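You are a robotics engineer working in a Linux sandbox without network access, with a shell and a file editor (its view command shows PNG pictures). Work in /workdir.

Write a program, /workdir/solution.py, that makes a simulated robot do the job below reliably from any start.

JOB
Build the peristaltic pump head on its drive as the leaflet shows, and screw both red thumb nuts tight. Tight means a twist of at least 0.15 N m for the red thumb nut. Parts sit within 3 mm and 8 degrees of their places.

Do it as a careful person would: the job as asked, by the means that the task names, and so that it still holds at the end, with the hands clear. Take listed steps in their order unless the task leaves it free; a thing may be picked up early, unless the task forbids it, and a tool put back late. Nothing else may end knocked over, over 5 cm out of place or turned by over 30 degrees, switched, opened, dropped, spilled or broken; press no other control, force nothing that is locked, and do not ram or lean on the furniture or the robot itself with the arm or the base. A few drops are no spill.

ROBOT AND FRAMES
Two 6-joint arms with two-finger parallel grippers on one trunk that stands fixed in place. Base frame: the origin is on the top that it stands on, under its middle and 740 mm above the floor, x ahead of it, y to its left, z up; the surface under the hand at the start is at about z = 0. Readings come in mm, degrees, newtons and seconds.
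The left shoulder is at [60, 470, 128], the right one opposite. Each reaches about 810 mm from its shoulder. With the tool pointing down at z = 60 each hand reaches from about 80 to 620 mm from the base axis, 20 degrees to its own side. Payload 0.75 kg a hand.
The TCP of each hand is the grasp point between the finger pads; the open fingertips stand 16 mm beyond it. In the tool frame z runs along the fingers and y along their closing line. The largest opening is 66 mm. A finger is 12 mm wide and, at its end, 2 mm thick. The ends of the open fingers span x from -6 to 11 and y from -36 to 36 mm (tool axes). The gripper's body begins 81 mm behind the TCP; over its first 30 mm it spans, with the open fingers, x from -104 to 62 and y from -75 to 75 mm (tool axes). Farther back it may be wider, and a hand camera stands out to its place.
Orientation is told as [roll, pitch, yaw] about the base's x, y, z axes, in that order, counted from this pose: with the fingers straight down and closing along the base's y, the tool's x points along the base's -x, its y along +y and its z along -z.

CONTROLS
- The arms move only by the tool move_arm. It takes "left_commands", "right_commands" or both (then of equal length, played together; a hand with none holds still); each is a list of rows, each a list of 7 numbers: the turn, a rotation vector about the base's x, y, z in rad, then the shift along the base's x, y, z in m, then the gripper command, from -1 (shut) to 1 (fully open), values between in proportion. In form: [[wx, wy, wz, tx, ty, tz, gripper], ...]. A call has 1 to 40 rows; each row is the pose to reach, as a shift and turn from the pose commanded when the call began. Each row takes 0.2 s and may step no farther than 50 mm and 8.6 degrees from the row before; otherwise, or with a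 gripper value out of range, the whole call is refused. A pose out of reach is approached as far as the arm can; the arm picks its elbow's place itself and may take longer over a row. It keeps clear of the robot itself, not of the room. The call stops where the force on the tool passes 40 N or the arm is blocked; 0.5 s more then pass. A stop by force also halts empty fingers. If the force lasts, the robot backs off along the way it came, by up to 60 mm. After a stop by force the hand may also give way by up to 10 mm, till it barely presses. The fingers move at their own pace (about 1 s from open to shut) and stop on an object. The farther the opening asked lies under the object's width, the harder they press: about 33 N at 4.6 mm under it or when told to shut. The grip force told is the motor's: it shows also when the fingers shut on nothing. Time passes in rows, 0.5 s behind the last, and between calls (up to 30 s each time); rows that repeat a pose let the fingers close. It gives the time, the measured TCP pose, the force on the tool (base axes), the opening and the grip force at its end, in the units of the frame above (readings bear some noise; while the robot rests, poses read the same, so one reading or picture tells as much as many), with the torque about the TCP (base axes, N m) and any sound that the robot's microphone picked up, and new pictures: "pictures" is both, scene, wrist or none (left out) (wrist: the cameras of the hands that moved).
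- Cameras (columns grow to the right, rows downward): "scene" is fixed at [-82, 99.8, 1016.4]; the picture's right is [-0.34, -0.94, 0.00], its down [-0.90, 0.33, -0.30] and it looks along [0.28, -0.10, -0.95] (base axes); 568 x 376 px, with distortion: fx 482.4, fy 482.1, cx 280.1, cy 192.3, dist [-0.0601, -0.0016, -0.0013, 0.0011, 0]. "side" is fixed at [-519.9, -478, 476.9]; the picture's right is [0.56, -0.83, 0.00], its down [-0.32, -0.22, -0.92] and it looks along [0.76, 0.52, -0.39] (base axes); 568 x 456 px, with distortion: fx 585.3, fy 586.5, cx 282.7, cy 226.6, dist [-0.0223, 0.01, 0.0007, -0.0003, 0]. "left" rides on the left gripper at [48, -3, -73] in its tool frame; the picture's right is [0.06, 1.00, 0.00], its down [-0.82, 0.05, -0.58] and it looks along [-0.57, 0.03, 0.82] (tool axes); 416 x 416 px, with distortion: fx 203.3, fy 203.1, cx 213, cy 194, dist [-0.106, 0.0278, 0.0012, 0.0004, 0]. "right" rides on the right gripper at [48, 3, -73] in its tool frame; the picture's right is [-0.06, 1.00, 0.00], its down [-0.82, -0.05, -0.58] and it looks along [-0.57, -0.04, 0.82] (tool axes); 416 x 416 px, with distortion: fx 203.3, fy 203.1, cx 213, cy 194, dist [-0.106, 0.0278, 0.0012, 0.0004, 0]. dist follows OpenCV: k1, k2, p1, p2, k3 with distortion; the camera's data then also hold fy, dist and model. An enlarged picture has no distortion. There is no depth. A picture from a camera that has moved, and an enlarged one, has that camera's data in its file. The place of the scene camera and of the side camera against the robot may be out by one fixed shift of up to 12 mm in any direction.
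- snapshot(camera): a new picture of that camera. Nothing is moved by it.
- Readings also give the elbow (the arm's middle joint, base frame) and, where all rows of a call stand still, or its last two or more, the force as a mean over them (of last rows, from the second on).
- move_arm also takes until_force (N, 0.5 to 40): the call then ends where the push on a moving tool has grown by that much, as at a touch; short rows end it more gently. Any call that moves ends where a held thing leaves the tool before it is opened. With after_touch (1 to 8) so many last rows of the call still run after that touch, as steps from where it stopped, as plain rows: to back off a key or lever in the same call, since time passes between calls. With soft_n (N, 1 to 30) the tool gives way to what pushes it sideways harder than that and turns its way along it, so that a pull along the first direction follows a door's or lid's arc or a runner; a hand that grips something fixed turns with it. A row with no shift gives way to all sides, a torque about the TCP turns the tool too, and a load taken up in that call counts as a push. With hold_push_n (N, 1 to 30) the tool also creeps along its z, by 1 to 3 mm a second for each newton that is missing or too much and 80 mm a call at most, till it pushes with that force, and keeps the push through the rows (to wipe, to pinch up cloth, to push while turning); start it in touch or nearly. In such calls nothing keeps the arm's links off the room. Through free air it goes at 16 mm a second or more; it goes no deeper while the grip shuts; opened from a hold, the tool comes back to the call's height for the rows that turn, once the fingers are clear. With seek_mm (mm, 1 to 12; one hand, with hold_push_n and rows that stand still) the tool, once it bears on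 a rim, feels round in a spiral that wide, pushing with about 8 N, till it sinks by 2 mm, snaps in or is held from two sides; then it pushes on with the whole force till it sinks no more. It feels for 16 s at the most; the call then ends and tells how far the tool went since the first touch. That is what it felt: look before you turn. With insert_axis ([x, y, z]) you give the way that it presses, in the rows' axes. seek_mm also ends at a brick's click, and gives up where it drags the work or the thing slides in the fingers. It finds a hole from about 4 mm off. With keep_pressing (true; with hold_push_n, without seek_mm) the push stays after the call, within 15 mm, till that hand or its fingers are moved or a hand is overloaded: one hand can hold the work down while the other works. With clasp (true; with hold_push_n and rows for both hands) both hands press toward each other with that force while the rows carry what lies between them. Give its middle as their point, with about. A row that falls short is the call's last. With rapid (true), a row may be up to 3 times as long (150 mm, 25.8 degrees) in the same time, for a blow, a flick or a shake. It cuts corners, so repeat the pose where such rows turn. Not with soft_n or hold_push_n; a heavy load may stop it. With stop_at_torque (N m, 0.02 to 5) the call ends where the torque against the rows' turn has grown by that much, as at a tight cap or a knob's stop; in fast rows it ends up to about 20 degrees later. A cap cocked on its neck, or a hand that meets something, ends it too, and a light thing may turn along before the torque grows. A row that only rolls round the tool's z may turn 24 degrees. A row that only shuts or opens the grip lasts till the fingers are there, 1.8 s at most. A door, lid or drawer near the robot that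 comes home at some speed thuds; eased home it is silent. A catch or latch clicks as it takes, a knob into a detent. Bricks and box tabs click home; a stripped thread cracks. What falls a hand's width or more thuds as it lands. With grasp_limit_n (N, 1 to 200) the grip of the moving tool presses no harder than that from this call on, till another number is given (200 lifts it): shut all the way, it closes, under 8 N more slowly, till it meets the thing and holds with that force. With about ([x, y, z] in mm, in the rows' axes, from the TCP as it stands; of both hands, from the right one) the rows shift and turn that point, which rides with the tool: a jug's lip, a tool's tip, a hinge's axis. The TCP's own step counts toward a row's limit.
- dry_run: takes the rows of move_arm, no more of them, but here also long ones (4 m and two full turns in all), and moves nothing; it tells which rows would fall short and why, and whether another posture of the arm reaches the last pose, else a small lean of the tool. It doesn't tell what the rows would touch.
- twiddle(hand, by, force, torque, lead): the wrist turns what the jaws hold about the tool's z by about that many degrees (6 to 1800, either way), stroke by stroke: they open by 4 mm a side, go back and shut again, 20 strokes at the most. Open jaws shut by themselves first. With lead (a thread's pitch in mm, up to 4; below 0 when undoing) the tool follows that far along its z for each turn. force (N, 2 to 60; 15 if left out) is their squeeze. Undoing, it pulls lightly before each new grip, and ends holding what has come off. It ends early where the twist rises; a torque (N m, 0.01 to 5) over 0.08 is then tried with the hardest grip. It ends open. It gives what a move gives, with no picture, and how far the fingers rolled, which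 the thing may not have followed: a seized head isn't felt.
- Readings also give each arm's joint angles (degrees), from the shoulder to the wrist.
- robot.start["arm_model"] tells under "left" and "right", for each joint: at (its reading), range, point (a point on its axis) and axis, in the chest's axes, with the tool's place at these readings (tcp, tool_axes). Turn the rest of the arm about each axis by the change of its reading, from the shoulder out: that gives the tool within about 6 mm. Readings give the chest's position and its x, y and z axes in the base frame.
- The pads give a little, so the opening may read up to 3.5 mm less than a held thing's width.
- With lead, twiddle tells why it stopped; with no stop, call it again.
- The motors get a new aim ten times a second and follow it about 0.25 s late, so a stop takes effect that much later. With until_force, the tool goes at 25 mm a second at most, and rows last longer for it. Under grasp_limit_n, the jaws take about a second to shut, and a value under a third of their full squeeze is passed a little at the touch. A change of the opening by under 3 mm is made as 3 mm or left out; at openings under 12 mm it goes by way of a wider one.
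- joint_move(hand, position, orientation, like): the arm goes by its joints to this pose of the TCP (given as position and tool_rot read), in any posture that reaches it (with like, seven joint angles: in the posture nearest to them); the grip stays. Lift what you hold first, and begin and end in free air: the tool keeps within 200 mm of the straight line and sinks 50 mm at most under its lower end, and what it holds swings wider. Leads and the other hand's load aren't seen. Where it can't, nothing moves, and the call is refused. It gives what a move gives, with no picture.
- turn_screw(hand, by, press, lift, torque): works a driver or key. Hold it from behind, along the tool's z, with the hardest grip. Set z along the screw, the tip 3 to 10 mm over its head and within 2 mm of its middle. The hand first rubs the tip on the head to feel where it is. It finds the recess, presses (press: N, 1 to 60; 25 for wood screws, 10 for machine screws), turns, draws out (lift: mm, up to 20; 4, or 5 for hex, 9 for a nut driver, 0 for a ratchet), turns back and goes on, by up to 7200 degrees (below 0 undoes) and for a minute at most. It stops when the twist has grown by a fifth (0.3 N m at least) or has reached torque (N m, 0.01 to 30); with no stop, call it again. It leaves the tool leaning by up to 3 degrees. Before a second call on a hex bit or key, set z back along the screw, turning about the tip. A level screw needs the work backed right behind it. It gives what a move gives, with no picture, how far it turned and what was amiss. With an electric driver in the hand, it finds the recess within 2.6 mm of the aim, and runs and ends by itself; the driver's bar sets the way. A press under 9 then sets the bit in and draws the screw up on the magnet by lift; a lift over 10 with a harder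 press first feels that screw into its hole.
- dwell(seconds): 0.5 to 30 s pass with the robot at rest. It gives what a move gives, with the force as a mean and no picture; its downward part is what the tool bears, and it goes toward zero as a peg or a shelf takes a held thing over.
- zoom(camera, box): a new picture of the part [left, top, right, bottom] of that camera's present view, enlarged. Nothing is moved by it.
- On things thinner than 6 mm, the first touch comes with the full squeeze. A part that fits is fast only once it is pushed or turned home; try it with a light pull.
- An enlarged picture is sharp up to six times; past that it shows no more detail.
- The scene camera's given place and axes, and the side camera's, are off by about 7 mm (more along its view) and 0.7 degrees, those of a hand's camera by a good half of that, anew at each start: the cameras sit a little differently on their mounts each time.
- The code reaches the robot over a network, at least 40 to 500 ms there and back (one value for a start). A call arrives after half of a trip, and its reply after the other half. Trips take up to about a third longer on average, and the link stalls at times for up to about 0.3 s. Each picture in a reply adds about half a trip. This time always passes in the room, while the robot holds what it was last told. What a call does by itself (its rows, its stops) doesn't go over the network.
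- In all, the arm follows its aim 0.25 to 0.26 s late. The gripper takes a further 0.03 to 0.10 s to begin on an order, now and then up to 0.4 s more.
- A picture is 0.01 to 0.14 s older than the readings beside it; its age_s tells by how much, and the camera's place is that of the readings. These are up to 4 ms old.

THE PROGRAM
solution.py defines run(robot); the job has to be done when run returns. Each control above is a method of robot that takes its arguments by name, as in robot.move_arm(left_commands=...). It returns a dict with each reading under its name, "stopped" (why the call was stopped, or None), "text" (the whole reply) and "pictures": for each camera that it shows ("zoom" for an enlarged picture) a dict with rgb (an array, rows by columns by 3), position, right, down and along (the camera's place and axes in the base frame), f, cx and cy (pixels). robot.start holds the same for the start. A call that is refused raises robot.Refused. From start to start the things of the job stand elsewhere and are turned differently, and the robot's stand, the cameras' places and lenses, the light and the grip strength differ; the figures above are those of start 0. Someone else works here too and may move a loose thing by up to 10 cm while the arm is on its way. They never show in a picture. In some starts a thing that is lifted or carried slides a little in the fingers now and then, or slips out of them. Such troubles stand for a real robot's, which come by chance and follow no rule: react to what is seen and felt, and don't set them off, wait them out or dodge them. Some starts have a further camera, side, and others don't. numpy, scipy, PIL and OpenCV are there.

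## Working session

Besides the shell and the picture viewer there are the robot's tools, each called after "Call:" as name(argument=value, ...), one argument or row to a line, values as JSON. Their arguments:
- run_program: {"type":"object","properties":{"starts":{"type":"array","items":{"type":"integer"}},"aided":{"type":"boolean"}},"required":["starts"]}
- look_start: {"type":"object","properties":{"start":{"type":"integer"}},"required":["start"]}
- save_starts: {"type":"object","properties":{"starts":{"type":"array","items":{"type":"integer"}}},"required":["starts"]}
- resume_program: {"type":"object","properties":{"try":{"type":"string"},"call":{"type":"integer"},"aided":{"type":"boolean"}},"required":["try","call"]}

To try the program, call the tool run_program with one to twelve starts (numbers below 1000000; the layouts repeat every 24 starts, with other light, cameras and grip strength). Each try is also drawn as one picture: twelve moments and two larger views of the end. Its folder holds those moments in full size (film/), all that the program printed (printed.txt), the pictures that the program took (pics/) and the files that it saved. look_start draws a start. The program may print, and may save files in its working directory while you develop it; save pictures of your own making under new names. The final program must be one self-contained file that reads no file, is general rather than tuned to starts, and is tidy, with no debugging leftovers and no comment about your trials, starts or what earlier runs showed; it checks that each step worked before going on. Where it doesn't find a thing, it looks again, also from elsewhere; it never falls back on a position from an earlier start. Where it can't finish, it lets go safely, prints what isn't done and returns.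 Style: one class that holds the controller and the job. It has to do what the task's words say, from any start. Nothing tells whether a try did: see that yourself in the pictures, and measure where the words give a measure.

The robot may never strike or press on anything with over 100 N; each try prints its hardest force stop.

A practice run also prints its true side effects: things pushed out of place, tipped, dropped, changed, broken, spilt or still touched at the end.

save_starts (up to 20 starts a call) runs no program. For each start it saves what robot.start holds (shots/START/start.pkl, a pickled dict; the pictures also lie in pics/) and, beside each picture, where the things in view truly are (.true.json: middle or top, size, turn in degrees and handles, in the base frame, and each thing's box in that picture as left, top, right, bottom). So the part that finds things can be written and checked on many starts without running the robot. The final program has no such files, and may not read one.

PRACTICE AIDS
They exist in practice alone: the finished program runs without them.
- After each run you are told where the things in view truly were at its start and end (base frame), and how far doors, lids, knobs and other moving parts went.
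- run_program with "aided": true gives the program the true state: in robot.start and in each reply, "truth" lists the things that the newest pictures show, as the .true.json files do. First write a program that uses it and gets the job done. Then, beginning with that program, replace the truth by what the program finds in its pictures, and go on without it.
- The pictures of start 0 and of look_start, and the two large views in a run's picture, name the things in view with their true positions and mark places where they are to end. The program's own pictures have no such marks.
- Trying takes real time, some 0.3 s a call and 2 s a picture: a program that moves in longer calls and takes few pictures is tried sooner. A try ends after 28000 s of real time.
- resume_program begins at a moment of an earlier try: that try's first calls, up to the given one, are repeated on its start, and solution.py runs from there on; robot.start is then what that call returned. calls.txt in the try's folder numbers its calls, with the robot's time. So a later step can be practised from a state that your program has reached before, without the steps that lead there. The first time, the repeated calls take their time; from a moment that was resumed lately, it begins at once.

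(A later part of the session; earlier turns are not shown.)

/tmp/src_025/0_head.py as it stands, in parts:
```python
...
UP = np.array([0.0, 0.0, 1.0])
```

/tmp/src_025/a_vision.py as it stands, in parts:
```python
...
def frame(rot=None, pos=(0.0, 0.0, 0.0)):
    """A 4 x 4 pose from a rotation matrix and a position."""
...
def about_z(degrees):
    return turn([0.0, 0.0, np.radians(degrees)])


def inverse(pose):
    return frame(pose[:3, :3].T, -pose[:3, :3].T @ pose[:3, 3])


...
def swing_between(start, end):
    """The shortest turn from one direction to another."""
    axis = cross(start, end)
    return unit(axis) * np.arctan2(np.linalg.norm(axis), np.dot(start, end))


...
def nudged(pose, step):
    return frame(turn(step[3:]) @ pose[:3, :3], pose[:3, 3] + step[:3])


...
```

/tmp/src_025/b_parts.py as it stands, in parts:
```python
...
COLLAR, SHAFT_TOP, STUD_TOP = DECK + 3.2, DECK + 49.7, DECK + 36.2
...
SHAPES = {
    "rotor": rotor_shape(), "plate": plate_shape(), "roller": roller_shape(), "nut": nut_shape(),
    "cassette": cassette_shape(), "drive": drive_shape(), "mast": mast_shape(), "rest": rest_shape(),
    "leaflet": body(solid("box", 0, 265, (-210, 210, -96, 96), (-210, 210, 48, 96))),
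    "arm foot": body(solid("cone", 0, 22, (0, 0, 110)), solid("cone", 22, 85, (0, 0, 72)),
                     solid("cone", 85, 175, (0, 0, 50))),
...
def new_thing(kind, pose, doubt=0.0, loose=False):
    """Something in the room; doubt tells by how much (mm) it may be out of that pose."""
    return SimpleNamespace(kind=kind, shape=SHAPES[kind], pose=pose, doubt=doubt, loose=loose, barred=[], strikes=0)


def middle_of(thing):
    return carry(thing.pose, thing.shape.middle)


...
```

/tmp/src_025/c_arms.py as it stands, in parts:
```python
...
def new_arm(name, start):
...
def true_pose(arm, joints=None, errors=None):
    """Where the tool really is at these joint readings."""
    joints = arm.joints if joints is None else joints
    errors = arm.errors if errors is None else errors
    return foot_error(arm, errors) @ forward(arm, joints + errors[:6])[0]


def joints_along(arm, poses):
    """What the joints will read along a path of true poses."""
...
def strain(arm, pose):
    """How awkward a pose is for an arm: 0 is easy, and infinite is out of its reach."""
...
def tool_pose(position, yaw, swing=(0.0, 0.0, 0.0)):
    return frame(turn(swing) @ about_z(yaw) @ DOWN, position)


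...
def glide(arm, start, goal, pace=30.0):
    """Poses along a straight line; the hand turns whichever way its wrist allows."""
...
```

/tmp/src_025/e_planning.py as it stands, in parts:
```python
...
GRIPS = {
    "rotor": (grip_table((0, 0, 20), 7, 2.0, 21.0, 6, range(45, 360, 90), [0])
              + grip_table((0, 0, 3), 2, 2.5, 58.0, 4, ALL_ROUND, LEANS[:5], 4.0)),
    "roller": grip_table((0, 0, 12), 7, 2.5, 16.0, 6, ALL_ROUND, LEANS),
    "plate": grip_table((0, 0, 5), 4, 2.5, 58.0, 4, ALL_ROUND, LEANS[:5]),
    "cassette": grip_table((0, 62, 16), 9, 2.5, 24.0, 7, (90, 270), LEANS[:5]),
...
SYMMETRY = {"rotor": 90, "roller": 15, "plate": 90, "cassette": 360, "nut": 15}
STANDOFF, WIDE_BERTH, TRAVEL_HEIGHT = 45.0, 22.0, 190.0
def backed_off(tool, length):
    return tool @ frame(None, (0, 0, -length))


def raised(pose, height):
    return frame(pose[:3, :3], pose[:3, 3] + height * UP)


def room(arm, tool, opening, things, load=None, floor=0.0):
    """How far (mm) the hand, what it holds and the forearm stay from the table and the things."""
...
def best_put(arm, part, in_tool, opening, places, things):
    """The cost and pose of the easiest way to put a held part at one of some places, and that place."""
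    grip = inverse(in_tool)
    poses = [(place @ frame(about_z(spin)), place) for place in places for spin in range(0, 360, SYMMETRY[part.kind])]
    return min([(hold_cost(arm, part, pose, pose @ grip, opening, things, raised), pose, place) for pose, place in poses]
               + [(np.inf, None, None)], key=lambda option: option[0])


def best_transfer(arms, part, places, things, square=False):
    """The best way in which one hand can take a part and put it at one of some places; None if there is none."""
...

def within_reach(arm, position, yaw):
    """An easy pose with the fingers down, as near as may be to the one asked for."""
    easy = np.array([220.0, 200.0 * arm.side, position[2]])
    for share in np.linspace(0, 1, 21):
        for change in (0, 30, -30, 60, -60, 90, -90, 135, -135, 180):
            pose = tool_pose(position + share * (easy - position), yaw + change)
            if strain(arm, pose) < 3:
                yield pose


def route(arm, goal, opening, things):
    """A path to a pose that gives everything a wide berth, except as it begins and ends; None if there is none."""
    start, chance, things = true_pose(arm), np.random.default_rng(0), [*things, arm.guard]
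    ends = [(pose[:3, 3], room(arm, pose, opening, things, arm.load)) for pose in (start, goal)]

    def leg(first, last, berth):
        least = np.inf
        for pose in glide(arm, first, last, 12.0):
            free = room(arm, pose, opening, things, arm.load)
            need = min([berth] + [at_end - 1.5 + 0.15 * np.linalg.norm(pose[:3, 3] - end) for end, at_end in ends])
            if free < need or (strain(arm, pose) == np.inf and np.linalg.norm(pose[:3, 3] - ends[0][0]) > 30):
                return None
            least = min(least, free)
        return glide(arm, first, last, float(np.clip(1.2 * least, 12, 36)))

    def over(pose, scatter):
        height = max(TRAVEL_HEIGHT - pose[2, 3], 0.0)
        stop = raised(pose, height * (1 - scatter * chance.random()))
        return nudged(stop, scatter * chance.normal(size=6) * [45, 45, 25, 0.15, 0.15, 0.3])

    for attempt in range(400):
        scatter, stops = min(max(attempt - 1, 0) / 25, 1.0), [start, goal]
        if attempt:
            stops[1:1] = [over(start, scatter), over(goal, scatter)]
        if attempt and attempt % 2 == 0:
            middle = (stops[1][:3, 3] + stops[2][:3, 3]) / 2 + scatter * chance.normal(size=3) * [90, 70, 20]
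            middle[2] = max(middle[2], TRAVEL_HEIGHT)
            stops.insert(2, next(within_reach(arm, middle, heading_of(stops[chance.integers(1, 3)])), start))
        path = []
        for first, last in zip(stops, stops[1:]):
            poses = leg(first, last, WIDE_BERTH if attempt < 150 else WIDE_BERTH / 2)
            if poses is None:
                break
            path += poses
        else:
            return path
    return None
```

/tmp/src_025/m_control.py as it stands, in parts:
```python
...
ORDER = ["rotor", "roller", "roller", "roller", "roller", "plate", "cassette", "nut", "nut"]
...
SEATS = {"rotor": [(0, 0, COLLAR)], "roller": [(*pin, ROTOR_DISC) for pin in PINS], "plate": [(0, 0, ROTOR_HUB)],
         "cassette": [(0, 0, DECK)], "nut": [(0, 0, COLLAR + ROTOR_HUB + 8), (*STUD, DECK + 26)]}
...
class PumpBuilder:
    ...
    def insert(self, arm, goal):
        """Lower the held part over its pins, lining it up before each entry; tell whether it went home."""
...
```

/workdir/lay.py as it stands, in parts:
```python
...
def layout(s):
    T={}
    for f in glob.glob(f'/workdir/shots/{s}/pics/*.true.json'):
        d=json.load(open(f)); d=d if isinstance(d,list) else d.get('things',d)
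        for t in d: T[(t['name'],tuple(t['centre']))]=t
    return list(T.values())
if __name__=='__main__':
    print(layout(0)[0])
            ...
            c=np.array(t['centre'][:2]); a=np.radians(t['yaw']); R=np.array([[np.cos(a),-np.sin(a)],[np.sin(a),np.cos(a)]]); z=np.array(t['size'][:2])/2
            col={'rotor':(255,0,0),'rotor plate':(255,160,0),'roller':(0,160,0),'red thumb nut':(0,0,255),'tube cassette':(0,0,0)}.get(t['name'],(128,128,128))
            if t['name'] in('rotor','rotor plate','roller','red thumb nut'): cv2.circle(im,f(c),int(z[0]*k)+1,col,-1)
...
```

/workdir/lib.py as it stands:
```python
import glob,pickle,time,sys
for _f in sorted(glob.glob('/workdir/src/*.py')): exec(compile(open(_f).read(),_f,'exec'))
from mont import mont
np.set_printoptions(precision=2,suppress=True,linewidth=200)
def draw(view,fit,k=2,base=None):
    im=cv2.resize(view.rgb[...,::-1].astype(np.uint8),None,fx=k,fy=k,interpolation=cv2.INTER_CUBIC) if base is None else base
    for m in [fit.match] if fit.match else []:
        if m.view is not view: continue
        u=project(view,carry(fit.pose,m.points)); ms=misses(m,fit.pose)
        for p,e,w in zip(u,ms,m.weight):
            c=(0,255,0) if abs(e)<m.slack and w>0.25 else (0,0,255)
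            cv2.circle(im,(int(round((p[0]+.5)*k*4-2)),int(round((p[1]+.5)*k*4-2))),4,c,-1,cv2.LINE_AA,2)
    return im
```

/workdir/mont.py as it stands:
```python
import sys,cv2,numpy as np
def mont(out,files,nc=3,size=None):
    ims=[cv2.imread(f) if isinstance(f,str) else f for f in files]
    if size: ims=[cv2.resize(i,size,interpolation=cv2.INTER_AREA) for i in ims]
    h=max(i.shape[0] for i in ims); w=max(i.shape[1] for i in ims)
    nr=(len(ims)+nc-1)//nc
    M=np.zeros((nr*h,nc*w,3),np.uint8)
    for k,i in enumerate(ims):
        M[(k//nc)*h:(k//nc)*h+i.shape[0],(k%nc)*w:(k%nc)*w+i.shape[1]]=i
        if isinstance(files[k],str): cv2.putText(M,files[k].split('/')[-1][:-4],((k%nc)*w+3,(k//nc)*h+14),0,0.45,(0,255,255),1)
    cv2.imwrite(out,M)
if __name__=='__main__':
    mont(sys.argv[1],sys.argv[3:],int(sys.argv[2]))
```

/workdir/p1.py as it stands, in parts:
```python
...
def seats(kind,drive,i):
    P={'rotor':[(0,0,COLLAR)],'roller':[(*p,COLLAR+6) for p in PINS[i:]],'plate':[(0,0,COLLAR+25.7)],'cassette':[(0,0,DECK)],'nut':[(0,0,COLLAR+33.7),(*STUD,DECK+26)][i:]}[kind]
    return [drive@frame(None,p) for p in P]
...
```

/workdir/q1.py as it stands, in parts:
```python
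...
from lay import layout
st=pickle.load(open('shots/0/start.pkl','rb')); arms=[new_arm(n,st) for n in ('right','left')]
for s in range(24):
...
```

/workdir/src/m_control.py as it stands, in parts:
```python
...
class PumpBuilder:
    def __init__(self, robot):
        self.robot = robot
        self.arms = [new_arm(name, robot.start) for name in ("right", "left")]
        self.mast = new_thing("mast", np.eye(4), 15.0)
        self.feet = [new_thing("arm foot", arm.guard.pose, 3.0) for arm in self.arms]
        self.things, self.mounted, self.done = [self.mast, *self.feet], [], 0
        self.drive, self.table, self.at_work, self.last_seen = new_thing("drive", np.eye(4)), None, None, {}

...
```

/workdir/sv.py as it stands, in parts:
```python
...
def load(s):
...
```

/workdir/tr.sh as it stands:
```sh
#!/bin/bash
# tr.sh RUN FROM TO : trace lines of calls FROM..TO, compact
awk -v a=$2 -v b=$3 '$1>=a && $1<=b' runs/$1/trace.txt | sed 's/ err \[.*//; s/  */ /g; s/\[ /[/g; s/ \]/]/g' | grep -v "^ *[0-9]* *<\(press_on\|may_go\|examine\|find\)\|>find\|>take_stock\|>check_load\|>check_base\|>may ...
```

```bash
cd /workdir && cat runs/014_start1/printed.txt; grep -n "left the\|w 0.0\|w 0\.\|PRINT" runs/014_start1/trace.txt | sed 's/  */ /g' | cut -c1-220 | head; ./tr.sh 014_start1 100 150 170 | grep -v "fit drive\|settle\|press_on" | head -70
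```

```text
the cassette has slipped out of the hand
^^^^^^^^^^
  File "solution.py", line 1619, in g
    try: r = f(self, *a, **k)
             ~^^^^^^^^^^^^^^^
  File "solution.py", line 1547, in screw_on
    raise LookupError("nut")
LookupError: nut

40: 15 fit fingers 0.98/85 at [ 3.8 -3.2 -2.3] yaw 0.4 tilt 0.4 d [ 0.8 -0.2 0.7 0.3 0.2 0.4] err [0.07 0.1 0.2 0.25 0.34 0.17] 0.0s
69: 23 fit plate* 0.97/286 at [ 200.6 -268.5 15.2] yaw 0.0 tilt 1.8 d [-0.9 0.3 3.2 1.3 -1.3 0. ] err [0.53 0.44 2.19 1.38 1.38 1.04] 0.2s
70: 23 fit nut* 1.00/100 at [180.6 175.3 -4.9] yaw 0.0 tilt 0.8 d [-0.4 0.2 -4.9 0.8 -0. 0. ] err [ 0.4 0.73 3.66 1.46 1.44 10. ] 0.1s
71: 23 fit nut* 0.87/87 at [ 22.8 207.3 -3.3] yaw 0.0 tilt 0.1 d [-1.9 -1.6 -3.3 -0.1 0. 0. ] err [ 1.22 1.32 3.71 1.48 1.48 10. ] 0.0s
72: 23 fit roller* 0.95/116 at [ 87.3 -323.8 -2.5] yaw 0.0 tilt 1.7 d [-0.1 0.1 -2.5 0.2 1.7 0. ] err [0.56 0.42 3.73 1.28 1.31 9.94] 0.0s
73: 23 fit roller* 0.81/102 at [ 115.1 -175. -2.8] yaw 0.0 tilt 0.4 d [ 0.6 0.7 -2.8 -0.1 0.4 0. ] err [ 0.73 0.76 3.64 1.42 1.4 10. ] 0.1s
189: 71 fit roller* 1.00/116 at [ 87.6 -324.2 0.7] yaw 0.0 tilt 0.7 d [ 0.4 -0.4 3.2 0.6 -0.2 0. ] err [0.12 0.09 0.58 0.36 0.43 7.99] 0.1s
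260:100 fit roller* 1.00/125 at [ 115.3 -175.7 -0. ] yaw 0.0 tilt 0.1 d [ 0.1 -0.7 2.8 -0.1 0.1 0. ] err [0.16 0.08 0.51 0.32 0.35 8. ] 0.1s
744:296 fit nut* 0.84/84 at [177.1 172.8 -3.2] yaw 0.0 tilt 0.6 d [-3.5 -2.5 1.7 0.6 -0.1 0. ] err [0.17 0.26 0.64 0.98 0.82 8. ] 0.0s
100 fit roller* 1.00/125 at [115.3 -175.7 -0.] yaw 0.0 tilt 0.1 d [0.1 -0.7 2.8 -0.1 0.1 0.]
100 >review R [115.3 -175.6 9.5] roller[115.3 -175.7 -0.]
101 fit rest 1.00/68 at [199.4 -226.6 1.5] yaw -90.1 tilt 0.2 d [-1.6 -1.9 -0.8 -0. 0. 0.3]
103 mv 4 went [2.5 0.4 -26.2] off [0.8 -0.3 0.3 -0. -0.4 0.] F [1.3 0.7 3.4] w 27.7 
104 mv 7 went [-0.9 -0. -24.8] off [-0.1 -0.3 -0.5 0.1 -0.1 0.5] F [0.7 0.9 2.9] w 27.7 14 
105 mv 1 went [-0.4 -0.4 -0.5] off [-0.4 -0.4 -0.5 0. 0.3 -0.4] F [-2.5 -2.1 5.] w 14.9 
106 mv 4 went [-0.1 1.7 30.4] off [-0.6 1. -0.6 -0.2 0.3 0.2] F [-0.3 0.4 -4.1] w 14.9 
107 fit roller 0.95/78 at [1.7 0. 19.5] yaw -52.5 tilt 179.7 d [-0.7 0. -1. -0.2 -0.4 -0.]
107 >mount R rotor[251.9 -19. 70.] [[21. 0. 6.] [-21. 0. 6.] [0. -21. 6.]]
107 >travel R [242.2 1.5 135.5]
108 mv 24 went [126.8 177. 80.9] off [1.7 1.6 -4.1 -1.1 1.5 -0.6] F [1. 4. 2.7] w 14.9 
108 >line_up R rotor[251.9 -19. 70.] [0. -21. 6.] 30.0
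109 fit roller 0.54/44 at [2.2 0.1 19.1] yaw -4.2 tilt 179.4 d [0.5 0. -0.4 0. 0.8 -0.]
109 fit roller* 0.54/43 at [1.9 -0.2 21.6] yaw -11.7 tilt 173.9 d [0.2 -0.2 2.1 -0.1 6.4 0.4]
111 fit rotor 0.90/343 at [252.4 -19.1 69.8] yaw -156.2 tilt 0.3 d [-0.3 0.1 0.1 0.3 0. -1.7]
112 mv 1 went [-0.3 -1.7 -12.7] off [0.6 -0.4 -6.3 -0.8 0.3 -0.] F [4. 10.4 1.4] w 14.9 
113 mv 1 went [-1.5 0.7 7.] off [-0.9 0.2 0.7 0.1 -0.2 0.1] F [3.1 6.9 -0.5] w 14.9 
114 mv 1 went [0.1 0.4 -0.5] off [-0.8 0.7 0.2 0.3 0.1 0.1] F [2.1 6.8 1.4] w 14.9 
115 mv 1 went [0.1 -1.1 0.4] off [-0.7 -0.4 0.6 0. 0.1 0.1] F [-2.2 -4.8 -2.7] w 14.9 
116 mv 1 went [1. 1.9 -0.1] off [0.3 1.5 0.5 0.5 -0. -0.] F [-1.4 -1.4 0.2] w 14.9 
117 mv 1 went [1.3 -0.6 -0.1] off [1.6 0.9 0.4 0.4 -0.4 0.1] F [-0.4 -0.7 0.6] w 14.9 
118 fit roller 0.49/40 at [1.8 0.1 19.3] yaw -50.4 tilt 179.9 d [-0.4 0. 0.2 0. -0.7 -0.]
118 fit roller* 0.53/44 at [-3.1 -0.1 24.6] yaw -35.1 tilt 177.1 d [-5.3 -0.2 5.5 -0.4 -3.5 -0.7]
120 fit rotor 0.91/349 at [252.8 -19.5 69.5] yaw -156.6 tilt 0.3 d [0.1 -0. -0.1 0.1 0.1 -0.4]
121 mv 1 went [0.2 -6.4 6.4] off [-0. -1.5 1.5 -0.3 0.1 0.] F [-2.4 -9.7 -2.3] w 14.9 
122 mv 1 went [-0.8 1.7 -2.3] off [-0.8 0.2 -0.8 -0. 0. 0.1] F [0.9 1. 2.6] w 14.9 
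123 mv 1 went [0.1 0.2 1.2] off [-0.7 0.4 0.4 -0. 0. 0.] F [-3.5 -8. -3.] w 14.9 
124 mv 1 went [0.7 -0.9 -3.8] off [-0. -0.5 -3.4 -0.1 -0. 0.] F [0.6 3.8 3.] w 14.9 
125 mv 1 went [0.2 -0.2 3.] off [0.2 -0.6 -0.3 -0.3 0.1 0.] F [-1.2 -3.3 -2.9] w 14.9 
126 mv 1 went [0.1 1. 1.3] off [0.3 0.3 0.9 0.1 0. 0.] F [-0.9 -2. -2.6] w 14.9 
127 fit roller 0.45/38 at [-3.1 -0.2 25.4] yaw -60.8 tilt 178.2 d [-0. -0.1 0.8 -0.2 1.3 -0.1]
127 fit roller* 0.63/52 at [0.6 -0.1 22.8] yaw -4.2 tilt 175.6 d [3.7 -0. -1.9 0.1 7.3 -0.3]
129 fit rotor 0.91/332 at [252.6 -19.8 68.8] yaw -156.5 tilt 0.1 d [-0.1 -0.1 -0.3 -0.1 0.1 -0.]
130 mv 2 went [-1.3 0.1 -3.8] off [-0.6 -0.1 -0.2 -0.3 -0.2 -0.1] F [3.8 10. 0.9] w 14.9 
130 <line_up [244.4 -1.8 97.6]
130 >insert R [244.4 -1.8 97.6]
131 mv 3 went [-0.5 0.4 -9.] off [-1.1 0.4 0.8 0.4 0.2 -0.2] F [1.4 5.3 2.5] w 14.5 18 
132 mv 6 went [0.1 0.6 -18.7] off [-1. 0.9 3.1 0.9 0.1 0.1] F [0.2 4.4 2.5] w 14.5 18 
133 mv 1 went [-0.3 -0.2 -2.1] off [-1.3 0.7 1. 0.5 0.1 0.1] F [-4. -4.5 1.8] w 14.5 18 
133 <insert True
133 >let_go R
134 mv 1 went [0.5 0.1 -0.1] off [0.5 0.1 -0.1 -0. -0.1 0.1] F [1.1 3.2 0.6] w 27.7 
135 mv 5 went [2.6 -1.3 40.6] off [2.6 -1.3 -4.4 -1.1 -0.2 0.] F [0.5 0. -3.1] w 27.7 
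135 >seated R roller[242.8 0.4 74.9] [244.2 -0.6 74.8]
136 fit roller 0.98/89 at [243.7 -0.8 75.8] yaw 98.5 tilt 0.2 d [-0.5 -0.2 1. 0. -0.2 -0.]
136 fit roller 0.97/89 at [243.7 -0.8 75.9] yaw 98.5 tilt 0.2 d [-0.4 -0.3 -3.9 0. -0.2 -0.]
136 fit roller 0.33/39 at [243.7 -0.9 85.4] yaw 98.5 tilt 0.4 d [-0.5 -0.3 0.6 -0.6 -0.1 -0.]
136 fit roller 0.32/40 at [243.4 0. 91.5] yaw 98.5 tilt 0.7 d [-0.8 0.6 1.6 0.4 -0.4 -0.]
136 fit roller 0.31/39 at [243.7 -0.9 94.] yaw 98.5 tilt 0.9 d [-0.5 -0.4 -0.9 0.8 -0. 0.]
136 fit roller 0.06/7 at [244.2 -1.1 99.7] yaw 98.5 tilt 0.2 d [0. -0.5 -0.1 -0.3 -0.1 0.]
136 fit roller 0.08/9 at [244.7 -0.5 104.2] yaw 98.5 tilt 0.7 d [0.5 0. -0.6 0.5 -0.2 -0.]
136 <seated True
136 <mount [0. -21. 6.]
136 CHECKPOINT 136
136 >fit_part roller
136 >fetch roller [[233.3 -28.2 74.8] [271.8 -11.4 74.8]]
136 >take L roller[92.5 41. -1.1] grip(16.0, 7, -15)/255
136 >travel L [95.8 52.2 63.7] 28.0
136 >park R
136 >travel R [200. -360. 300.] 66.0
137 mv 14 went [-45.8 -356.2 174.4] off [0.5 1.5 12.5 -0.5 -1.1 -0.1] F [2.1 3. 3.8] w 65.7 
138 mv 33 went [-99.7 -307. -255.7] off [1.4 2.2 -6.5 1. 0.4 -0.2] F [-1.5 6. 1.3] w 28.1 
138 >examine L roller[92.5 41. -1.1]
139 fit roller* 0.98/124 at [91. 38.8 1.1] yaw -0.1 tilt 0.6 d [-1.4 -2.2 2.2 -0.4 -0.4 -0.1]
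139 >review L [91. 38.9 10.6] roller[91. 38.8 1.1]
140 fit mast 0.91/20 at [-3.1 0.6 1.3] yaw -0.0 tilt 0.0 d [-4.3 -0.9 0.1 0. -0. 0.]
142 mv 2 went [-4.5 -9.6 -10.9] off [0.4 -0.2 0.8 -0.3 0. 0.] F [0.5 -0.8 2.5] w 28.1 
143 mv 7 went [-1.4 -4.9 -24.5] off [0.4 1. -0.5 0.3 0.1 -0.2] F [-0.1 5.7 2.3] w 28.1 14 
144 mv 1 went [-0.8 -2. 0.] off [-0.8 -2. 0. -0.3 -0.2 0.1] F [-0.9 1.9 1.7] w 14.5 
145 mv 4 went [-0. 0.3 27.3] off [-0.4 -0.7 -3.2 0.1 -0.1 -0.4] F [-0.5 -0.1 -4.8] w 14.5 
```

```bash
cd /workdir && ./tr.sh 014_start1 232 270 170 | grep -v "fit drive\|settle\|press_on" | head -70; grep -n "left the" runs/014_start1/calls.txt | head
```

```text
232 mv 14 went [-53. -340.8 163.] off [0.6 0.7 11.3 0.7 1.6 0.] F [3.1 3.7 3.7] w 66.0 
233 mv 11 went [21.5 -31.9 -253.7] off [-1.9 0.6 -4.2 0.9 0.8 -0.3] F [0.2 0. 2.9] w 37.6 
233 >examine L cassette[264. 284. 0.]
234 fit cassette* 0.47/95 at [264.2 287. -0.9] yaw 42.6 tilt 2.1 d [0.2 3. -0.9 1.5 -1.5 0.6]
234 >review L [255.3 293.7 13.] cassette[264. 284. 0.]
235 >fetch cassette [[251.7 -19.5 65.8]]
235 >take L cassette[260. 284. 0.] grip(24.0, 9, 0)/270
235 >travel L [225. 332.1 68.] 38.0
236 mv 1 went [3.5 3. 2.8] off [0.7 -0.3 -1.4 -0.2 0.2 0.1] F [4.6 -3.8 -0.6] w 37.6 
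236 >examine L cassette[260. 284. 0.]
237 fit cassette* 0.83/169 at [261.5 284.9 -1.4] yaw 39.9 tilt 0.3 d [1.5 0.9 -1.4 0.2 -0.2 3.9]
237 >review L [253. 294.9 11.6] cassette[261.5 284.9 -1.4]
240 mv 3 went [-2.2 -1.2 -19.2] off [0.4 0.3 1.8 -0. -0.1 -0.2] F [-0.6 -0.2 3.6] w 37.6 
241 mv 7 went [-1.9 -0.2 -25.6] off [-1.5 -0. 0.2 0.2 -0.2 -0.1] F [0.5 0.4 3.1] w 37.6 14 
242 mv 1 went [2.1 -0.4 -0.9] off [0.6 -0.4 -0.9 0. -0.1 0.1] F [-3.1 3. 1.4] w 37.6 
243 mv 1 went [0.7 -0.6 0.6] off [0.7 -0.6 0.6 -0.2 -0.2 0.] F [-1.7 2. 1.1] w 23.4 
244 mv 4 went [-1.1 1.2 28.4] off [0.2 0.2 -1.8 -0. 0.1 -0.2] F [-1.1 -1.1 -5.7] w 23.4 
245 fit cassette 1.00/58 at [-58.4 -0.3 22.3] yaw 134.3 tilt 179.8 d [0.3 -0.1 -0.1 -0.3 0. 0.3]
245 >mount L drive[251.5 -19.5 -0.2] [[0. 0. 66.]]
245 >travel L [226.6 33.3 138.4]
246 >lose L
246 >fetch cassette [[251.7 -19.5 65.8]]
246 >face [225.4 290.4 0.] 240
246 >go_over L [176.7 343.4 0.] 240.0 -47.4
246 >travel L [176.7 343.4 240.] 66.0
247 mv 3 went [-48.2 53.4 50.4] off [0.6 0.4 0.2 0.1 0.1 0.1] F [1.7 -0.3 -1.7] w 65.7 
247 <face L
248 >take L cassette[224. 332. 0.] grip(24.0, 9, 15)/270
248 >travel L [186.7 359.1 65.6] 38.0
249 mv 9 went [6.9 15.3 -173.8] off [-2.5 -0. 0.8 -0.1 0.1 -0.1] F [-0.3 -0.5 3.6] w 37.6 
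249 >examine L cassette[224. 332. 0.]
250 fit cassette* 0.41/74 at [225.3 332.7 -0.8] yaw 58.6 tilt 0.5 d [1.3 0.7 -0.8 0.4 -0.3 4.6]
250 >review L [213.4 339.7 13.] cassette[224. 332. 0.]
251 >fetch cassette [[251.7 -19.5 65.8]]
251 >take L cassette[220. 328. 0.] grip(24.0, 9, 15)/270
251 >travel L [185.7 358.9 65.6] 38.0
252 mv 2 went [3.4 0.2 -0.7] off [1.8 0.4 0. 0. 0.1 -0.1] F [-3.5 3.6 -0.3] w 37.6 
252 >examine L cassette[220. 328. 0.]
253 fit cassette* 0.76/135 at [221.6 327.6 -0.8] yaw 52.8 tilt 0.2 d [1.6 -0.4 -0.8 0. 0.2 4.8]
253 >review L [211.3 335.5 12.2] cassette[221.6 327.6 -0.8]
256 mv 3 went [-8.5 -0.2 -21.2] off [-1.6 0.3 -0.2 -0. -0.2 0.1] F [0.1 -0.4 2.8] w 37.6 
257 mv 1 went [1.8 -0.5 0.1] off [0.2 -0.3 -0.2 0.1 0. 0.] F [-4.1 2.4 0.1] w 37.6 
258 mv 6 went [-6.5 4.8 -23.2] off [-1.3 0.8 -0.2 0.1 0.2 -0.2] F [-1.1 0.6 1.3] w 37.6 14 
259 mv 1 went [3.1 -1.7 0.7] off [1.8 -0.9 0.6 -0. -0. 0.1] F [-3. 1.2 0.5] w 37.6 
260 mv 1 went [0.1 -0.2 0.1] off [1.9 -1. 0.7 -0.1 -0.2 0.1] F [2.1 -1.8 1.] w 37.6 
261 mv 1 went [-1.9 1.3 -1.] off [-0.1 0.2 -0.3 0. -0. 0.1] F [4.3 -2.1 -0.4] w 37.6 
262 mv 1 went [-0.2 -0. -0.1] off [-0.2 -0. -0.1 -0.1 0.1 -0.2] F [3.8 -2.1 2.5] w 23.4 
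263 mv 4 went [0.1 0.1 29.3] off [-0.1 0.3 -1.1 0.3 0.1 -0.2] F [0.9 1. -6.4] w 23.4 
264 fit cassette 0.93/56 at [-61.9 -0.3 5.5] yaw 87.7 tilt 164.5 d [-0.3 -0.1 -0.4 -0.3 -0.3 0.1]
264 >mount L drive[251.5 -19.5 -0.2] [[0. 0. 66.]]
264 >travel L [226.9 33.1 138.2]
265 mv 22 went [51.7 -330.9 75.5] off [0.4 -1.1 -12.3 0.9 0.4 0.1] F [3.6 -11.6 1.5] w 23.4 
265 >line_up L drive[251.5 -19.5 -0.2] [0. 0. 66.] 40.5
266 fit cassette 0.62/44 at [-61.9 -0.3 5.7] yaw 87.7 tilt 164.7 d [-0. -0. 0.2 0.1 0.1 -0.8]
266 fit cassette* 0.69/48 at [-63.5 -0.2 2.8] yaw 87.6 tilt 160.0 d [-1.6 0. -2.7 0.1 -4.6 -1.3]
268 mv 1 went [0. 3.7 6.] off [0.8 0.9 0.8 -0.3 0. -0.] F [-3.9 10.9 -4.5] w 23.4 
269 mv 1 went [0.4 -2.4 -1.8] off [1.2 -1.5 -0.8 0.1 -0.2 -0.1] F [-4.1 11.2 -4.2] w 23.4 
270 mv 1 went [-1.3 1.3 0.9] off [-0.1 -0.1 -0.2 0.1 -0.1 0.3] F [0.1 1.8 -1.8] w 23.4 
```

```bash
cd /workdir && export OMP_NUM_THREADS=1
python3 - <<'E'
import re
s=open('src/e_planning.py').read()
i=s.index('def route(')
s=s[:i]+'''def route(arm, goal, opening, things):
    """A path to a pose that gives everything a wide berth, except as it begins and ends; None if there is none."""
    start, chance, things = true_pose(arm), np.random.default_rng(0), [*things, arm.guard]
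    ends = [(pose[:3, 3], room(arm, pose, opening, things, arm.load)) for pose in (start, goal)]

    def leg(first, last):
        least = np.inf
        for pose in glide(arm, first, last, 12.0):
            free = room(arm, pose, opening, things, arm.load)
            need = min([berth] + [at_end - 1.5 + 0.15 * np.linalg.norm(pose[:3, 3] - end) for end, at_end in ends])
            if free < need or (strain(arm, pose) == np.inf and np.linalg.norm(pose[:3, 3] - ends[0][0]) > 30):
                return None
            least = min(least, free)
        return glide(arm, first, last, float(np.clip(1.2 * least, 12, 36)))

    def onward(pose, scatter):
        """A stop higher up, or at random one that lies aside and toward the arm's open ground."""
        rise, inward, upright = scatter * chance.random(3)
        stop = raised(pose, max(TRAVEL_HEIGHT - pose[2, 3], 0.0) * (1 - rise))
        stop[:2, 3] += inward ** 2 * (open_ground(arm) - stop[:2, 3])
        return nudged(stop, scatter * chance.normal(size=6) * [35, 35, 15, 0.1, 0.1, 0.3]
                      + np.append(np.zeros(3), upright * swing_between(pose[:3, 2], -UP)))

    def shortest(stops):
        if len(stops) < 2:
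            return []
        return next(poses + shortest(stops[i:]) for i in range(len(stops) - 1, 0, -1)
                    for poses in [leg(stops[0], stops[i]) or (i == 1 and glide(arm, *stops[:2], 12.0))] if poses)

    trees = [[start]], [[goal]]       # chains of stops that lead away from either end
    for attempt in range(800):
        berth = WIDE_BERTH if attempt < 300 else WIDE_BERTH / 2
        tree, other = trees[attempt % 2], trees[1 - attempt % 2]
        chain = tree[chance.integers(len(tree))]
        chain = chain + [onward(chain[-1], min(attempt // 2 / 12, 1.0))]
        if leg(*chain[-2:]):
            tree.append(chain)
            for link in other[:-3:-1]:
                if leg(chain[-1], link[-1]):
                    return shortest(link + chain[::-1] if attempt % 2 else chain + link[::-1])
    return None
'''
s=s.replace('''def within_reach(arm, position, yaw):
    """An easy pose with the fingers down, as near as may be to the one asked for."""
    easy = np.array([220.0, 200.0 * arm.side, position[2]])
''','''def open_ground(arm):
    return np.array([220.0, 200.0 * arm.side])


def within_reach(arm, position, yaw):
    """Easy poses with the fingers down, as near as may be to the one asked for."""
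    easy = np.append(open_ground(arm), position[2])
''')
open('src/e_planning.py','w').write(s)
E
cat > feas.py <<'E'
from lib import *
from lay import layout
KIND={'rotor':'rotor','rotor plate':'plate','roller':'roller','red thumb nut':'nut','tube cassette':'cassette'}
def world(s):
    L=[]
    for k in (s,s+24):
        for t in layout(k):
            if not any(u['name']==t['name'] and np.hypot(*np.subtract(u['centre'],t['centre'])[:2])<8 for u in L): L.append(t)
    things=[new_thing('mast',np.eye(4),6)]
    for t in L:
        R=about_z(t['yaw']); c=np.array([*t['centre'][:2],0.]); n=t['name']
        if 'drive' in n: drive=new_thing('drive',frame(R,c-R@[0,14,0])); things.append(drive)
        elif 'leafl' in n: things.append(new_thing('leaflet',frame(R,c),10))
        elif 'rest' in n: things.append(new_thing('rest',frame(R,c),1.5))
        elif n=='tube cassette': things.append(new_thing('cassette',frame(R,c-R@[0,13,0]),1.5,True))
        elif n in KIND: things.append(new_thing(KIND[n],frame(R,c+UP*18*(n=='rotor plate')),1.5,True))
    return things,drive
def put(arm,pose): arm.joints=joints_along(arm,glide(arm,true_pose(arm),pose))[-1]
if __name__=='__main__':
  st=pickle.load(open('shots/0/start.pkl','rb'))
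  for s in map(int,sys.argv[1:]):
    arms=[new_arm(n,st) for n in ('right','left')]
    things,drive=world(s); things+=[new_thing('arm foot',a.guard.pose,3) for a in arms]
    out=[]; seats={k:[drive.pose@frame(None,np.add(o,(0,0,COLLAR*(k in('roller','plate'))))) for o in v] for k,v in SEATS.items()}
    park=lambda a:tool_pose([200,360*a.side,300],-45*a.side)
    for kind in ORDER:
        parts=[t for t in things if t.loose and t.kind==kind]
        if not parts: out.append(kind[:3]+':hid'); continue
        part=parts[0]; others=[t for t in things if t is not part]; t0=time.time()
        way=best_transfer(arms,part,seats[kind],others,kind=='nut'); tag=''
        if not way or way.cost>14:
            tag='S'; stages=[frame(about_z(y),(220,sg*150,0)) for sg in(1,-1) for y in range(0,SYMMETRY[kind],30)]
            way=best_transfer(arms,part,stages,[t for t in others if np.linalg.norm(middle_of(t)-middle_of(part))<200 or t.kind in('mast','leaflet')]) or way
        if not way: out.append('%s%s:NOGRIP'%(kind[:3],part.pose[:2,3].round())); things=others; continue
        a=way.arm; tool=part.pose@way.grip.tool; put(a,park(a))
        r1=route(a,backed_off(tool,STANDOFF),66,things)
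        put(a,raised(tool,30)); part.in_tool=inverse(way.grip.tool); a.load=part
        c,pose,place=best_put(a,part,part.in_tool,way.grip.opening,seats[kind],others)
        r2=route(a,raised(pose,50)@inverse(part.in_tool) if pose is not None else park(a),20,others); a.load=None
        if pose is None: pose=place=seats[kind][0]
        seats[kind]=[x for x in seats[kind] if x is not place]; part.pose,part.loose,part.doubt=pose,False,0
        out.append('%s:%s%s%.0f/%s/%s%s'%(kind[:3],tag,a.name[0],way.cost,len(r1) if r1 else 'NONE',len(r2) if r2 else 'NONE','(%.0fs)'%(time.time()-t0) if time.time()-t0>4 else ''))
    print(s,*out,flush=True)
E
python3 -c "
from lay import layout
print([(t['name'],t['centre'],t['size']) for t in layout(3)])"; (python3 feas.py $(seq 0 11) > /tmp/f1.txt 2>&1 &) ; python3 feas.py $(seq 12 23) > /tmp/f2.txt 2>&1; sleep 5; cat /tmp/f1.txt /tmp/f2.txt
```

```text
[('pump drive', [190.0, -8.0, 58.0], [140.0, 152.0, 116.0]), ('rotor', [-39.0, -278.0, 16.0], [58.0, 58.0, 32.0]), ('rotor plate', [204.0, -237.0, 22.0], [58.0, 58.0, 8.0]), ('roller', [-82.0, -62.0, 10.0], [16.0, 16.0, 19.0]), ('roller', [119.0, -237.0, 10.0], [16.0, 16.0, 19.0]), ('roller', [16.0, -77.0, 10.0], [16.0, 16.0, 19.0]), ('roller', [98.0, -279.0, 10.0], [16.0, 16.0, 19.0]), ('tube cassette', [147.0, 216.0, 13.0], [98.0, 125.0, 26.0]), ('red thumb nut', [78.0, -2.0, 7.0], [20.0, 20.0, 14.0]), ('red thumb nut', [-54.0, 141.0, 7.0], [20.0, 20.0, 14.0])]
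0 rot:r3/10/23 rol:r4/10/25 rol:r5/10/22 rol:r8/7/24 rol:Sl19/42/18(6s) pla:r3/8/12 cas:l3/10/25 nut:l6/10/12 nut:l6/9/10
1 rot:r2/16/19 rol:r7/9/26 rol:r4/17/16 rol:r5/9/23 rol:l7/33/23 pla:r2/7/14 cas:l3/9/17 nut:l6/9/9 nut:l8/10/14
2 rot:Sl20/26/34 rol:r4/15/17 rol:r4/18/21 rol:l9/8/27 rol:l10/20/34 pla:l3/8/13 cas:r3/18/18 nut:r6/10/26 nut:r6/14/17
3 rot:r2/12/17 rol:r7/26/52(4s) rol:r4/11/22 rol:r11/15/22 rol:r5/17/28 pla:r2/8/11 cas:l3/14/24 nut[78. -2.]:NOGRIP nut:l6/14/26
4 rot:l4/24/22 rol:l7/18/26 rol:r11/12/32 rol:Sr4/9/NONE(19s) rol:Sr11/8/NONE(14s) pla:r6/9/13 cas:l3/11/16 nut:l6/25/10 nut:l6/21/10
5 rot:Sr2/12/NONE(19s) rol:l4/11/24 rol:l4/20/16 rol:r12/10/33 rol:l7/34/37 pla:r5/8/15 cas:l7/10/37 nut:Sl9/17/22 nut:l6/32/19
6 rot:Sr3/13/NONE(18s) rol:l4/20/19 rol:l4/10/17 rol:l7/17/18 rol:l5/21/28 pla:r6/8/39 cas:Sl19/22/29 nut:l11/18/26 nut:l6/10/11
7 rot:r6/12/16 rol:l4/17/14 rol:r7/21/29 rol:l7/19/18 rol:r10/8/32 pla:r3/8/12 cas:l3/9/15 nut:l12/17/26 nut:l7/17/26
8 rot:r5/17/15 rol:r4/19/23 rol:r6/11/31 rol:r11/9/36 rol:r12/9/16 pla:r3/8/11 cas:l5/11/32 nut:l6/20/12 nut:l6/8/13
9 rot:Sr3/11/23(5s) rol:r7/10/31 rol:r7/9/35 rol:l10/19/16 rol:l7/19/20 pla:r3/8/13 cas:l3/9/27 nut:l6/7/17 nut:l6/14/12
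10 rot:r3/8/28 rol:r4/8/29 rol:r4/26/26 rol:r10/19/26 rol:r7/33/28 pla:r2/8/11 cas:l3/20/33 nut:l6/9/14 nut:l6/13/13
12 rot:r2/13/16 rol:r4/24/15 rol:r7/18/21 rol:r5/10/20 rol:r6/12/20 pla:r2/7/13 cas:l5/11/25 nut:l12/18/24 nut:Sl6/11/16
13 rot:Sr2/18/NONE(16s) rol:r9/9/33 rol:l4/12/19 rol:l7/19/21 rol:l5/16/21 pla:l6/21/14 cas:l5/10/20 nut:l6/9/9 nut:l6/12/11
14 rot:r7/11/16 rol:r5/17/15(4s) rol:r7/9/22 rol:r10/8/30 rol:Sr11/12/30 pla:r3/7/13 cas:l3/21/32 nut:Sl10/19/13 nut:l7/18/27
15 rot:r2/15/17 rol:r4/18/17 rol:r4/32/28 rol:r5/22/32 rol:Sr14/38/28 pla:r2/7/12 cas:l3/9/17 nut:l6/12/9 nut:l11/10/16
16 rot:r5/10/18 rol:r4/32/27 rol:l4/13/25 rol:l6/17/19 rol:r6/19/23 pla:r3/8/12 cas:l3/11/14 nut:l6/14/18 nut:l7/9/13
17 rot:Sr3/11/25 rol:r7/12/14 rol:r10/10/32 rol:l5/23/23 rol:l5/22/21 pla:r3/8/13 cas:l3/11/14 nut:l6/8/10 nut:l6/7/11
18 rot[289. -95.]:NOGRIP rol:l3/13/22 rol:r10/15/22 rol:l6/25/26 rol:l10/21/24 pla:l5/15/14 cas:l3/11/15 nut:l6/26/10 nut:l6/7/11
19 rot:r3/23/19 rol:r11/26/53 rol:l4/23/30 rol:r5/14/17 rol:l11/32/18 pla:r3/8/16 cas:l3/10/16 nut:l6/14/25 nut:l6/20/27
20 rot:Sr2/12/23 rol:r7/8/30 rol:r8/9/33 rol:l5/17/20 rol:Sr4/8/NONE(18s) pla:r3/8/12 cas:l5/12/24 nut:Sr13/37/30 nut:l6/9/11
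21 rot:Sr2/12/39 rol:l4/24/20 rol:l4/15/17 rol:r13/19/23 rol:l7/18/17 pla:r4/8/13 cas:l5/29/25 nut:l6/10/11 nut:l6/10/11
22 rot:Sr21/23/NONE(21s) rol:l4/12/17 rol:l5/16/19 rol:r13/34/43 rol:l5/17/19 pla:r6/8/15 cas:l5/11/20 nut:l6/13/9 nut:l6/19/14
23 rot:Sr19/19/33 rol:l7/13/18(4s) rol:r4/10/19 rol:r7/9/14 rol:r5/8/32 pla:r2/7/13 cas:l7/12/42 nut:l10/10/24 nut:Sl25/17/36
```

```bash
cd /workdir && export OMP_NUM_THREADS=1 && tail -1 /tmp/f1.txt; python3 -c "
from lay import layout
for s in (3,18): print([(t['name'],t['centre'],t['yaw'],t['size']) for t in layout(s)])"; ls shots/3/pics shots/18/pics; python3 mont.py /tmp/m.png 2 shots/3/pics/000_scene.png shots/18/pics/000_scene.png runs/025_start123/film/01*.png shots/18/pics/000_right.png
```

```text
11 rot:r7/13/36 rol:r5/10/18 rol:l4/17/18 rol:r8/9/36 rol:r11/10/15 pla:r3/8/13 cas:l7/12/37 nut:l6/11/8 nut:l6/8/12
[('pump drive', [190.0, -8.0, 58.0], -91.0, [140.0, 152.0, 116.0]), ('rotor', [-39.0, -278.0, 16.0], -98.0, [58.0, 58.0, 32.0]), ('rotor plate', [204.0, -237.0, 22.0], -105.0, [58.0, 58.0, 8.0]), ('roller', [-82.0, -62.0, 10.0], 116.0, [16.0, 16.0, 19.0]), ('roller', [119.0, -237.0, 10.0], -113.0, [16.0, 16.0, 19.0]), ('roller', [16.0, -77.0, 10.0], 163.0, [16.0, 16.0, 19.0]), ('roller', [98.0, -279.0, 10.0], -123.0, [16.0, 16.0, 19.0]), ('tube cassette', [147.0, 216.0, 13.0], 133.0, [98.0, 125.0, 26.0]), ('red thumb nut', [78.0, -2.0, 7.0], -156.0, [20.0, 20.0, 14.0]), ('red thumb nut', [-54.0, 141.0, 7.0], 25.0, [20.0, 20.0, 14.0])]
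[('pump drive', [267.0, 123.0, 58.0], -4.0, [140.0, 152.0, 116.0]), ('rotor', [289.0, -95.0, 16.0], -134.0, [58.0, 58.0, 32.0]), ('rotor plate', [191.0, -127.0, 22.0], -76.0, [58.0, 58.0, 8.0]), ('roller', [156.0, 58.0, 10.0], -113.0, [16.0, 16.0, 19.0]), ('roller', [95.0, -241.0, 10.0], -42.0, [16.0, 16.0, 19.0]), ('roller', [64.0, -120.0, 10.0], 179.0, [16.0, 16.0, 19.0]), ('roller', [82.0, -172.0, 10.0], 14.0, [16.0, 16.0, 19.0]), ('tube cassette', [60.0, 171.0, 13.0], 9.0, [98.0, 125.0, 26.0]), ('red thumb nut', [18.0, 277.0, 7.0], 3.0, [20.0, 20.0, 14.0]), ('red thumb nut', [248.0, 327.0, 7.0], -2.0, [20.0, 20.0, 14.0]), ('pump head leaflet', [459.0, 65.0, 133.0], -89.0, [420.0, 193.0, 265.0]), ('rotor rest', [181.0, -84.0, 9.0], -76.0, [168.0, 84.0, 18.0])]
shots/18/pics:
000_left.json
000_left.png
000_left.true.json
000_right.json
000_right.png
000_right.true.json
000_scene.json
000_scene.png
000_scene.true.json
000_side.json
000_side.png
000_side.true.json

shots/3/pics:
000_left.json
000_left.png
000_left.true.json
000_right.json
000_right.png
000_right.true.json
000_scene.json
000_scene.png
000_scene.true.json
000_side.json
000_side.png
000_side.true.json
```

View /tmp/m.png

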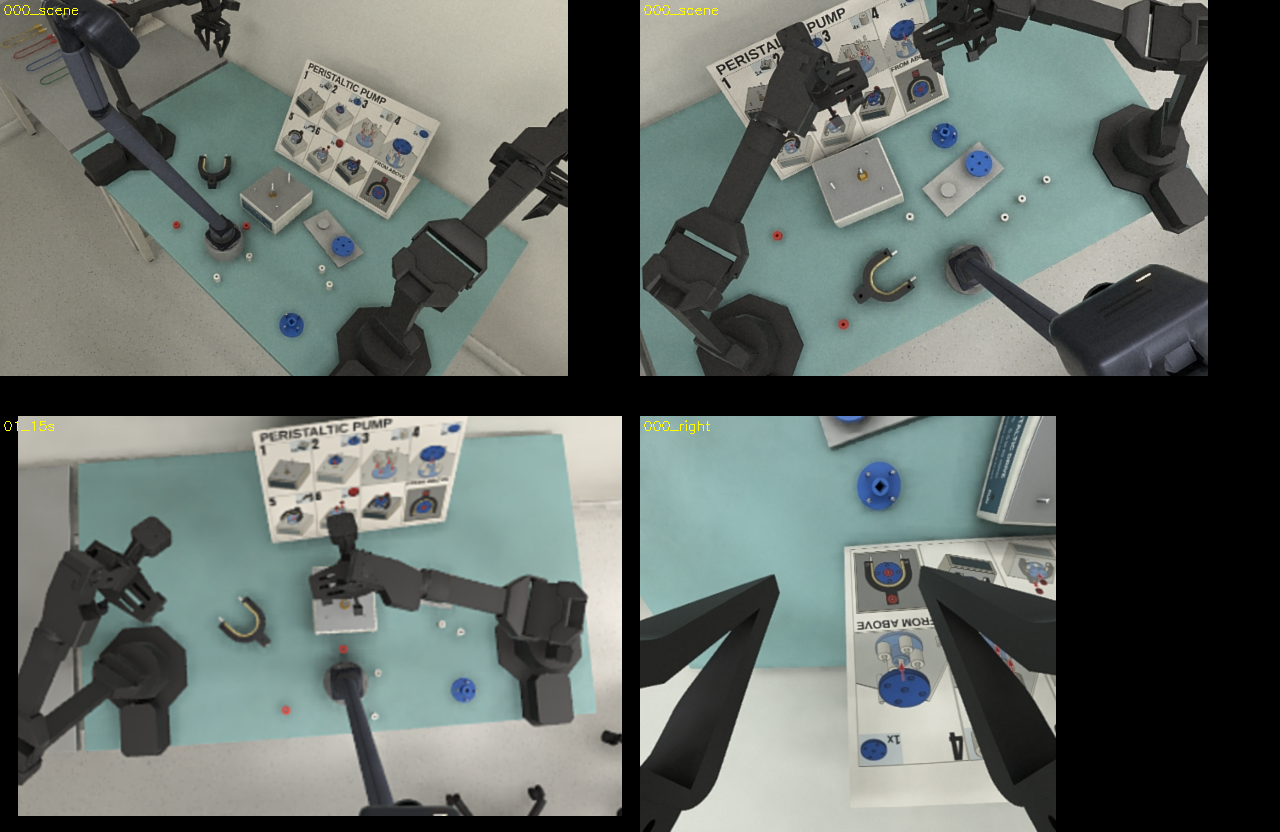

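```bash
cd /workdir && export OMP_NUM_THREADS=1 && cat > /tmp/t.py <<'E'
import sys; sys.path.insert(0,'/workdir')
from feas import *
st=pickle.load(open('shots/0/start.pkl','rb')); arms=[new_arm(n,st) for n in ('right','left')]
things,drive=world(3)
nut=[t for t in things if t.kind=='nut'][0]; print(nut.pose[:3,3])
mast=things[0]
for md in (6,1.5):
 for dk in ('drive','drive with cassette'):
  mast.doubt=md; drive.shape=SHAPES[dk]; res=[]
  for a in arms:
    for g in GRIPS['nut']:
        tool=nut.pose@g.tool; sts=[backed_off(tool,l) for l in (0,15,45)]
        if max(strain(a,s) for s in sts)<np.inf:
            res.append((round(min(room(a,s,g.opening,[mast,drive],floor=-9) for s in sts),1),a.name,g.yaw,g.lean,[round(min(room(a,s,g.opening,[t],floor=-99) for s in sts),1) for t in (mast,drive)]))
  print(md,dk,sorted(res,reverse=True)[:5])
E
python3 /tmp/t.py; ls runs/025_start123/pics | head -20; python3 - <<'E'
import cv2
im=cv2.imread('/workdir/shots/3/pics/000_side.png'); print(im.shape if im is not None else None)
E
```

```text
[78. -2.  0.]
6 drive [(np.float64(-7.6), 'right', 150, 15, [np.float64(-7.6), np.float64(-6.1)]), (np.float64(-7.6), 'left', 150, 15, [np.float64(-7.6), np.float64(-6.1)]), (np.float64(-8.6), 'right', 165, 15, [np.float64(-8.6), np.float64(-8.5)]), (np.float64(-8.6), 'left', 165, 15, [np.float64(-8.6), np.float64(-8.5)]), (np.float64(-11.8), 'right', 330, -15, [np.float64(-11.8), np.float64(-9.0)])]
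6 drive with cassette [(np.float64(-7.6), 'right', 150, 15, [np.float64(-7.6), np.float64(-7.4)]), (np.float64(-7.6), 'left', 150, 15, [np.float64(-7.6), np.float64(-7.4)]), (np.float64(-8.6), 'right', 165, 15, [np.float64(-8.6), np.float64(-8.5)]), (np.float64(-8.6), 'left', 165, 15, [np.float64(-8.6), np.float64(-8.5)]), (np.float64(-12.6), 'right', 180, 15, [np.float64(-10.9), np.float64(-12.6)])]
1.5 drive [(np.float64(-6.1), 'right', 150, 15, [np.float64(-3.1), np.float64(-6.1)]), (np.float64(-6.1), 'left', 150, 15, [np.float64(-3.1), np.float64(-6.1)]), (np.float64(-8.5), 'right', 165, 15, [np.float64(-4.1), np.float64(-8.5)]), (np.float64(-8.5), 'left', 165, 15, [np.float64(-4.1), np.float64(-8.5)]), (np.float64(-9.0), 'right', 330, -15, [np.float64(-7.3), np.float64(-9.0)])]
1.5 drive with cassette [(np.float64(-7.4), 'right', 150, 15, [np.float64(-3.1), np.float64(-7.4)]), (np.float64(-7.4), 'left', 150, 15, [np.float64(-3.1), np.float64(-7.4)]), (np.float64(-8.5), 'right', 165, 15, [np.float64(-4.1), np.float64(-8.5)]), (np.float64(-8.5), 'left', 165, 15, [np.float64(-4.1), np.float64(-8.5)]), (np.float64(-11.0), 'right', 300, 0, [np.float64(-11.0), np.float64(-6.5)])]
000_left.json
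000_left.png
000_right.json
000_right.png
000_scene.json
000_scene.png
000_side.json
000_side.png
005_zoom.json
005_zoom.png
006_right.json
006_right.png
008_right.json
008_right.png
009_zoom.json
009_zoom.png
012_zoom.json
012_zoom.png
015_zoom.json
015_zoom.png
(456, 568, 3)
```

```bash
cd /workdir && export OMP_NUM_THREADS=1 && ls runs | head -40 | tr '\n' ' '; python3 - <<'E'
import pickle,glob
for f in sorted(glob.glob('runs/00[1-9]*/log.pkl')):
    L=pickle.load(open(f,'rb'))
    z=[(i,e['k'].get('camera')) for i,e in enumerate(L) if e['call']=='zoom' and e['k'].get('camera') in('side','scene')]
    if z: print(f,z[:12])
E
cat shots/3/pics/000_side.json
```

```text
002_start0 004_start0 004_start24 004_start48 005_start0 005_start24 006_start1 006_start12 006_start45 006_start6 007_start0 007_start10 007_start11 007_start13 007_start18 007_start2 007_start22 007_start23 007_start3 007_start4 007_start7 007_start8 008_start1 009_start1 009_start6 010_start1 011_start1 012_start1 013_start1 013_start6 014_start1 014_start6 015_start1 016_start1 017_start1 018_start1 019_start1 020_start1 021_start1 022_start1 {"position": [-373.3, -836.5, 430.7], "right": [0.7453, -0.6667, 0.0], "down": [-0.2095, -0.2342, -0.9493], "along": [0.6329, 0.7076, -0.3142], "f": 519.7, "cx": 282.7, "cy": 226.6, "fy": 520.7, "dist": [-0.0223, 0.01, 0.0007, -0.0003, 0], "model": "radial", "age_s": 0.088}Traceback (most recent call last):
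  File "<stdin>", line 4, in <module>
KeyError: 'call'
```

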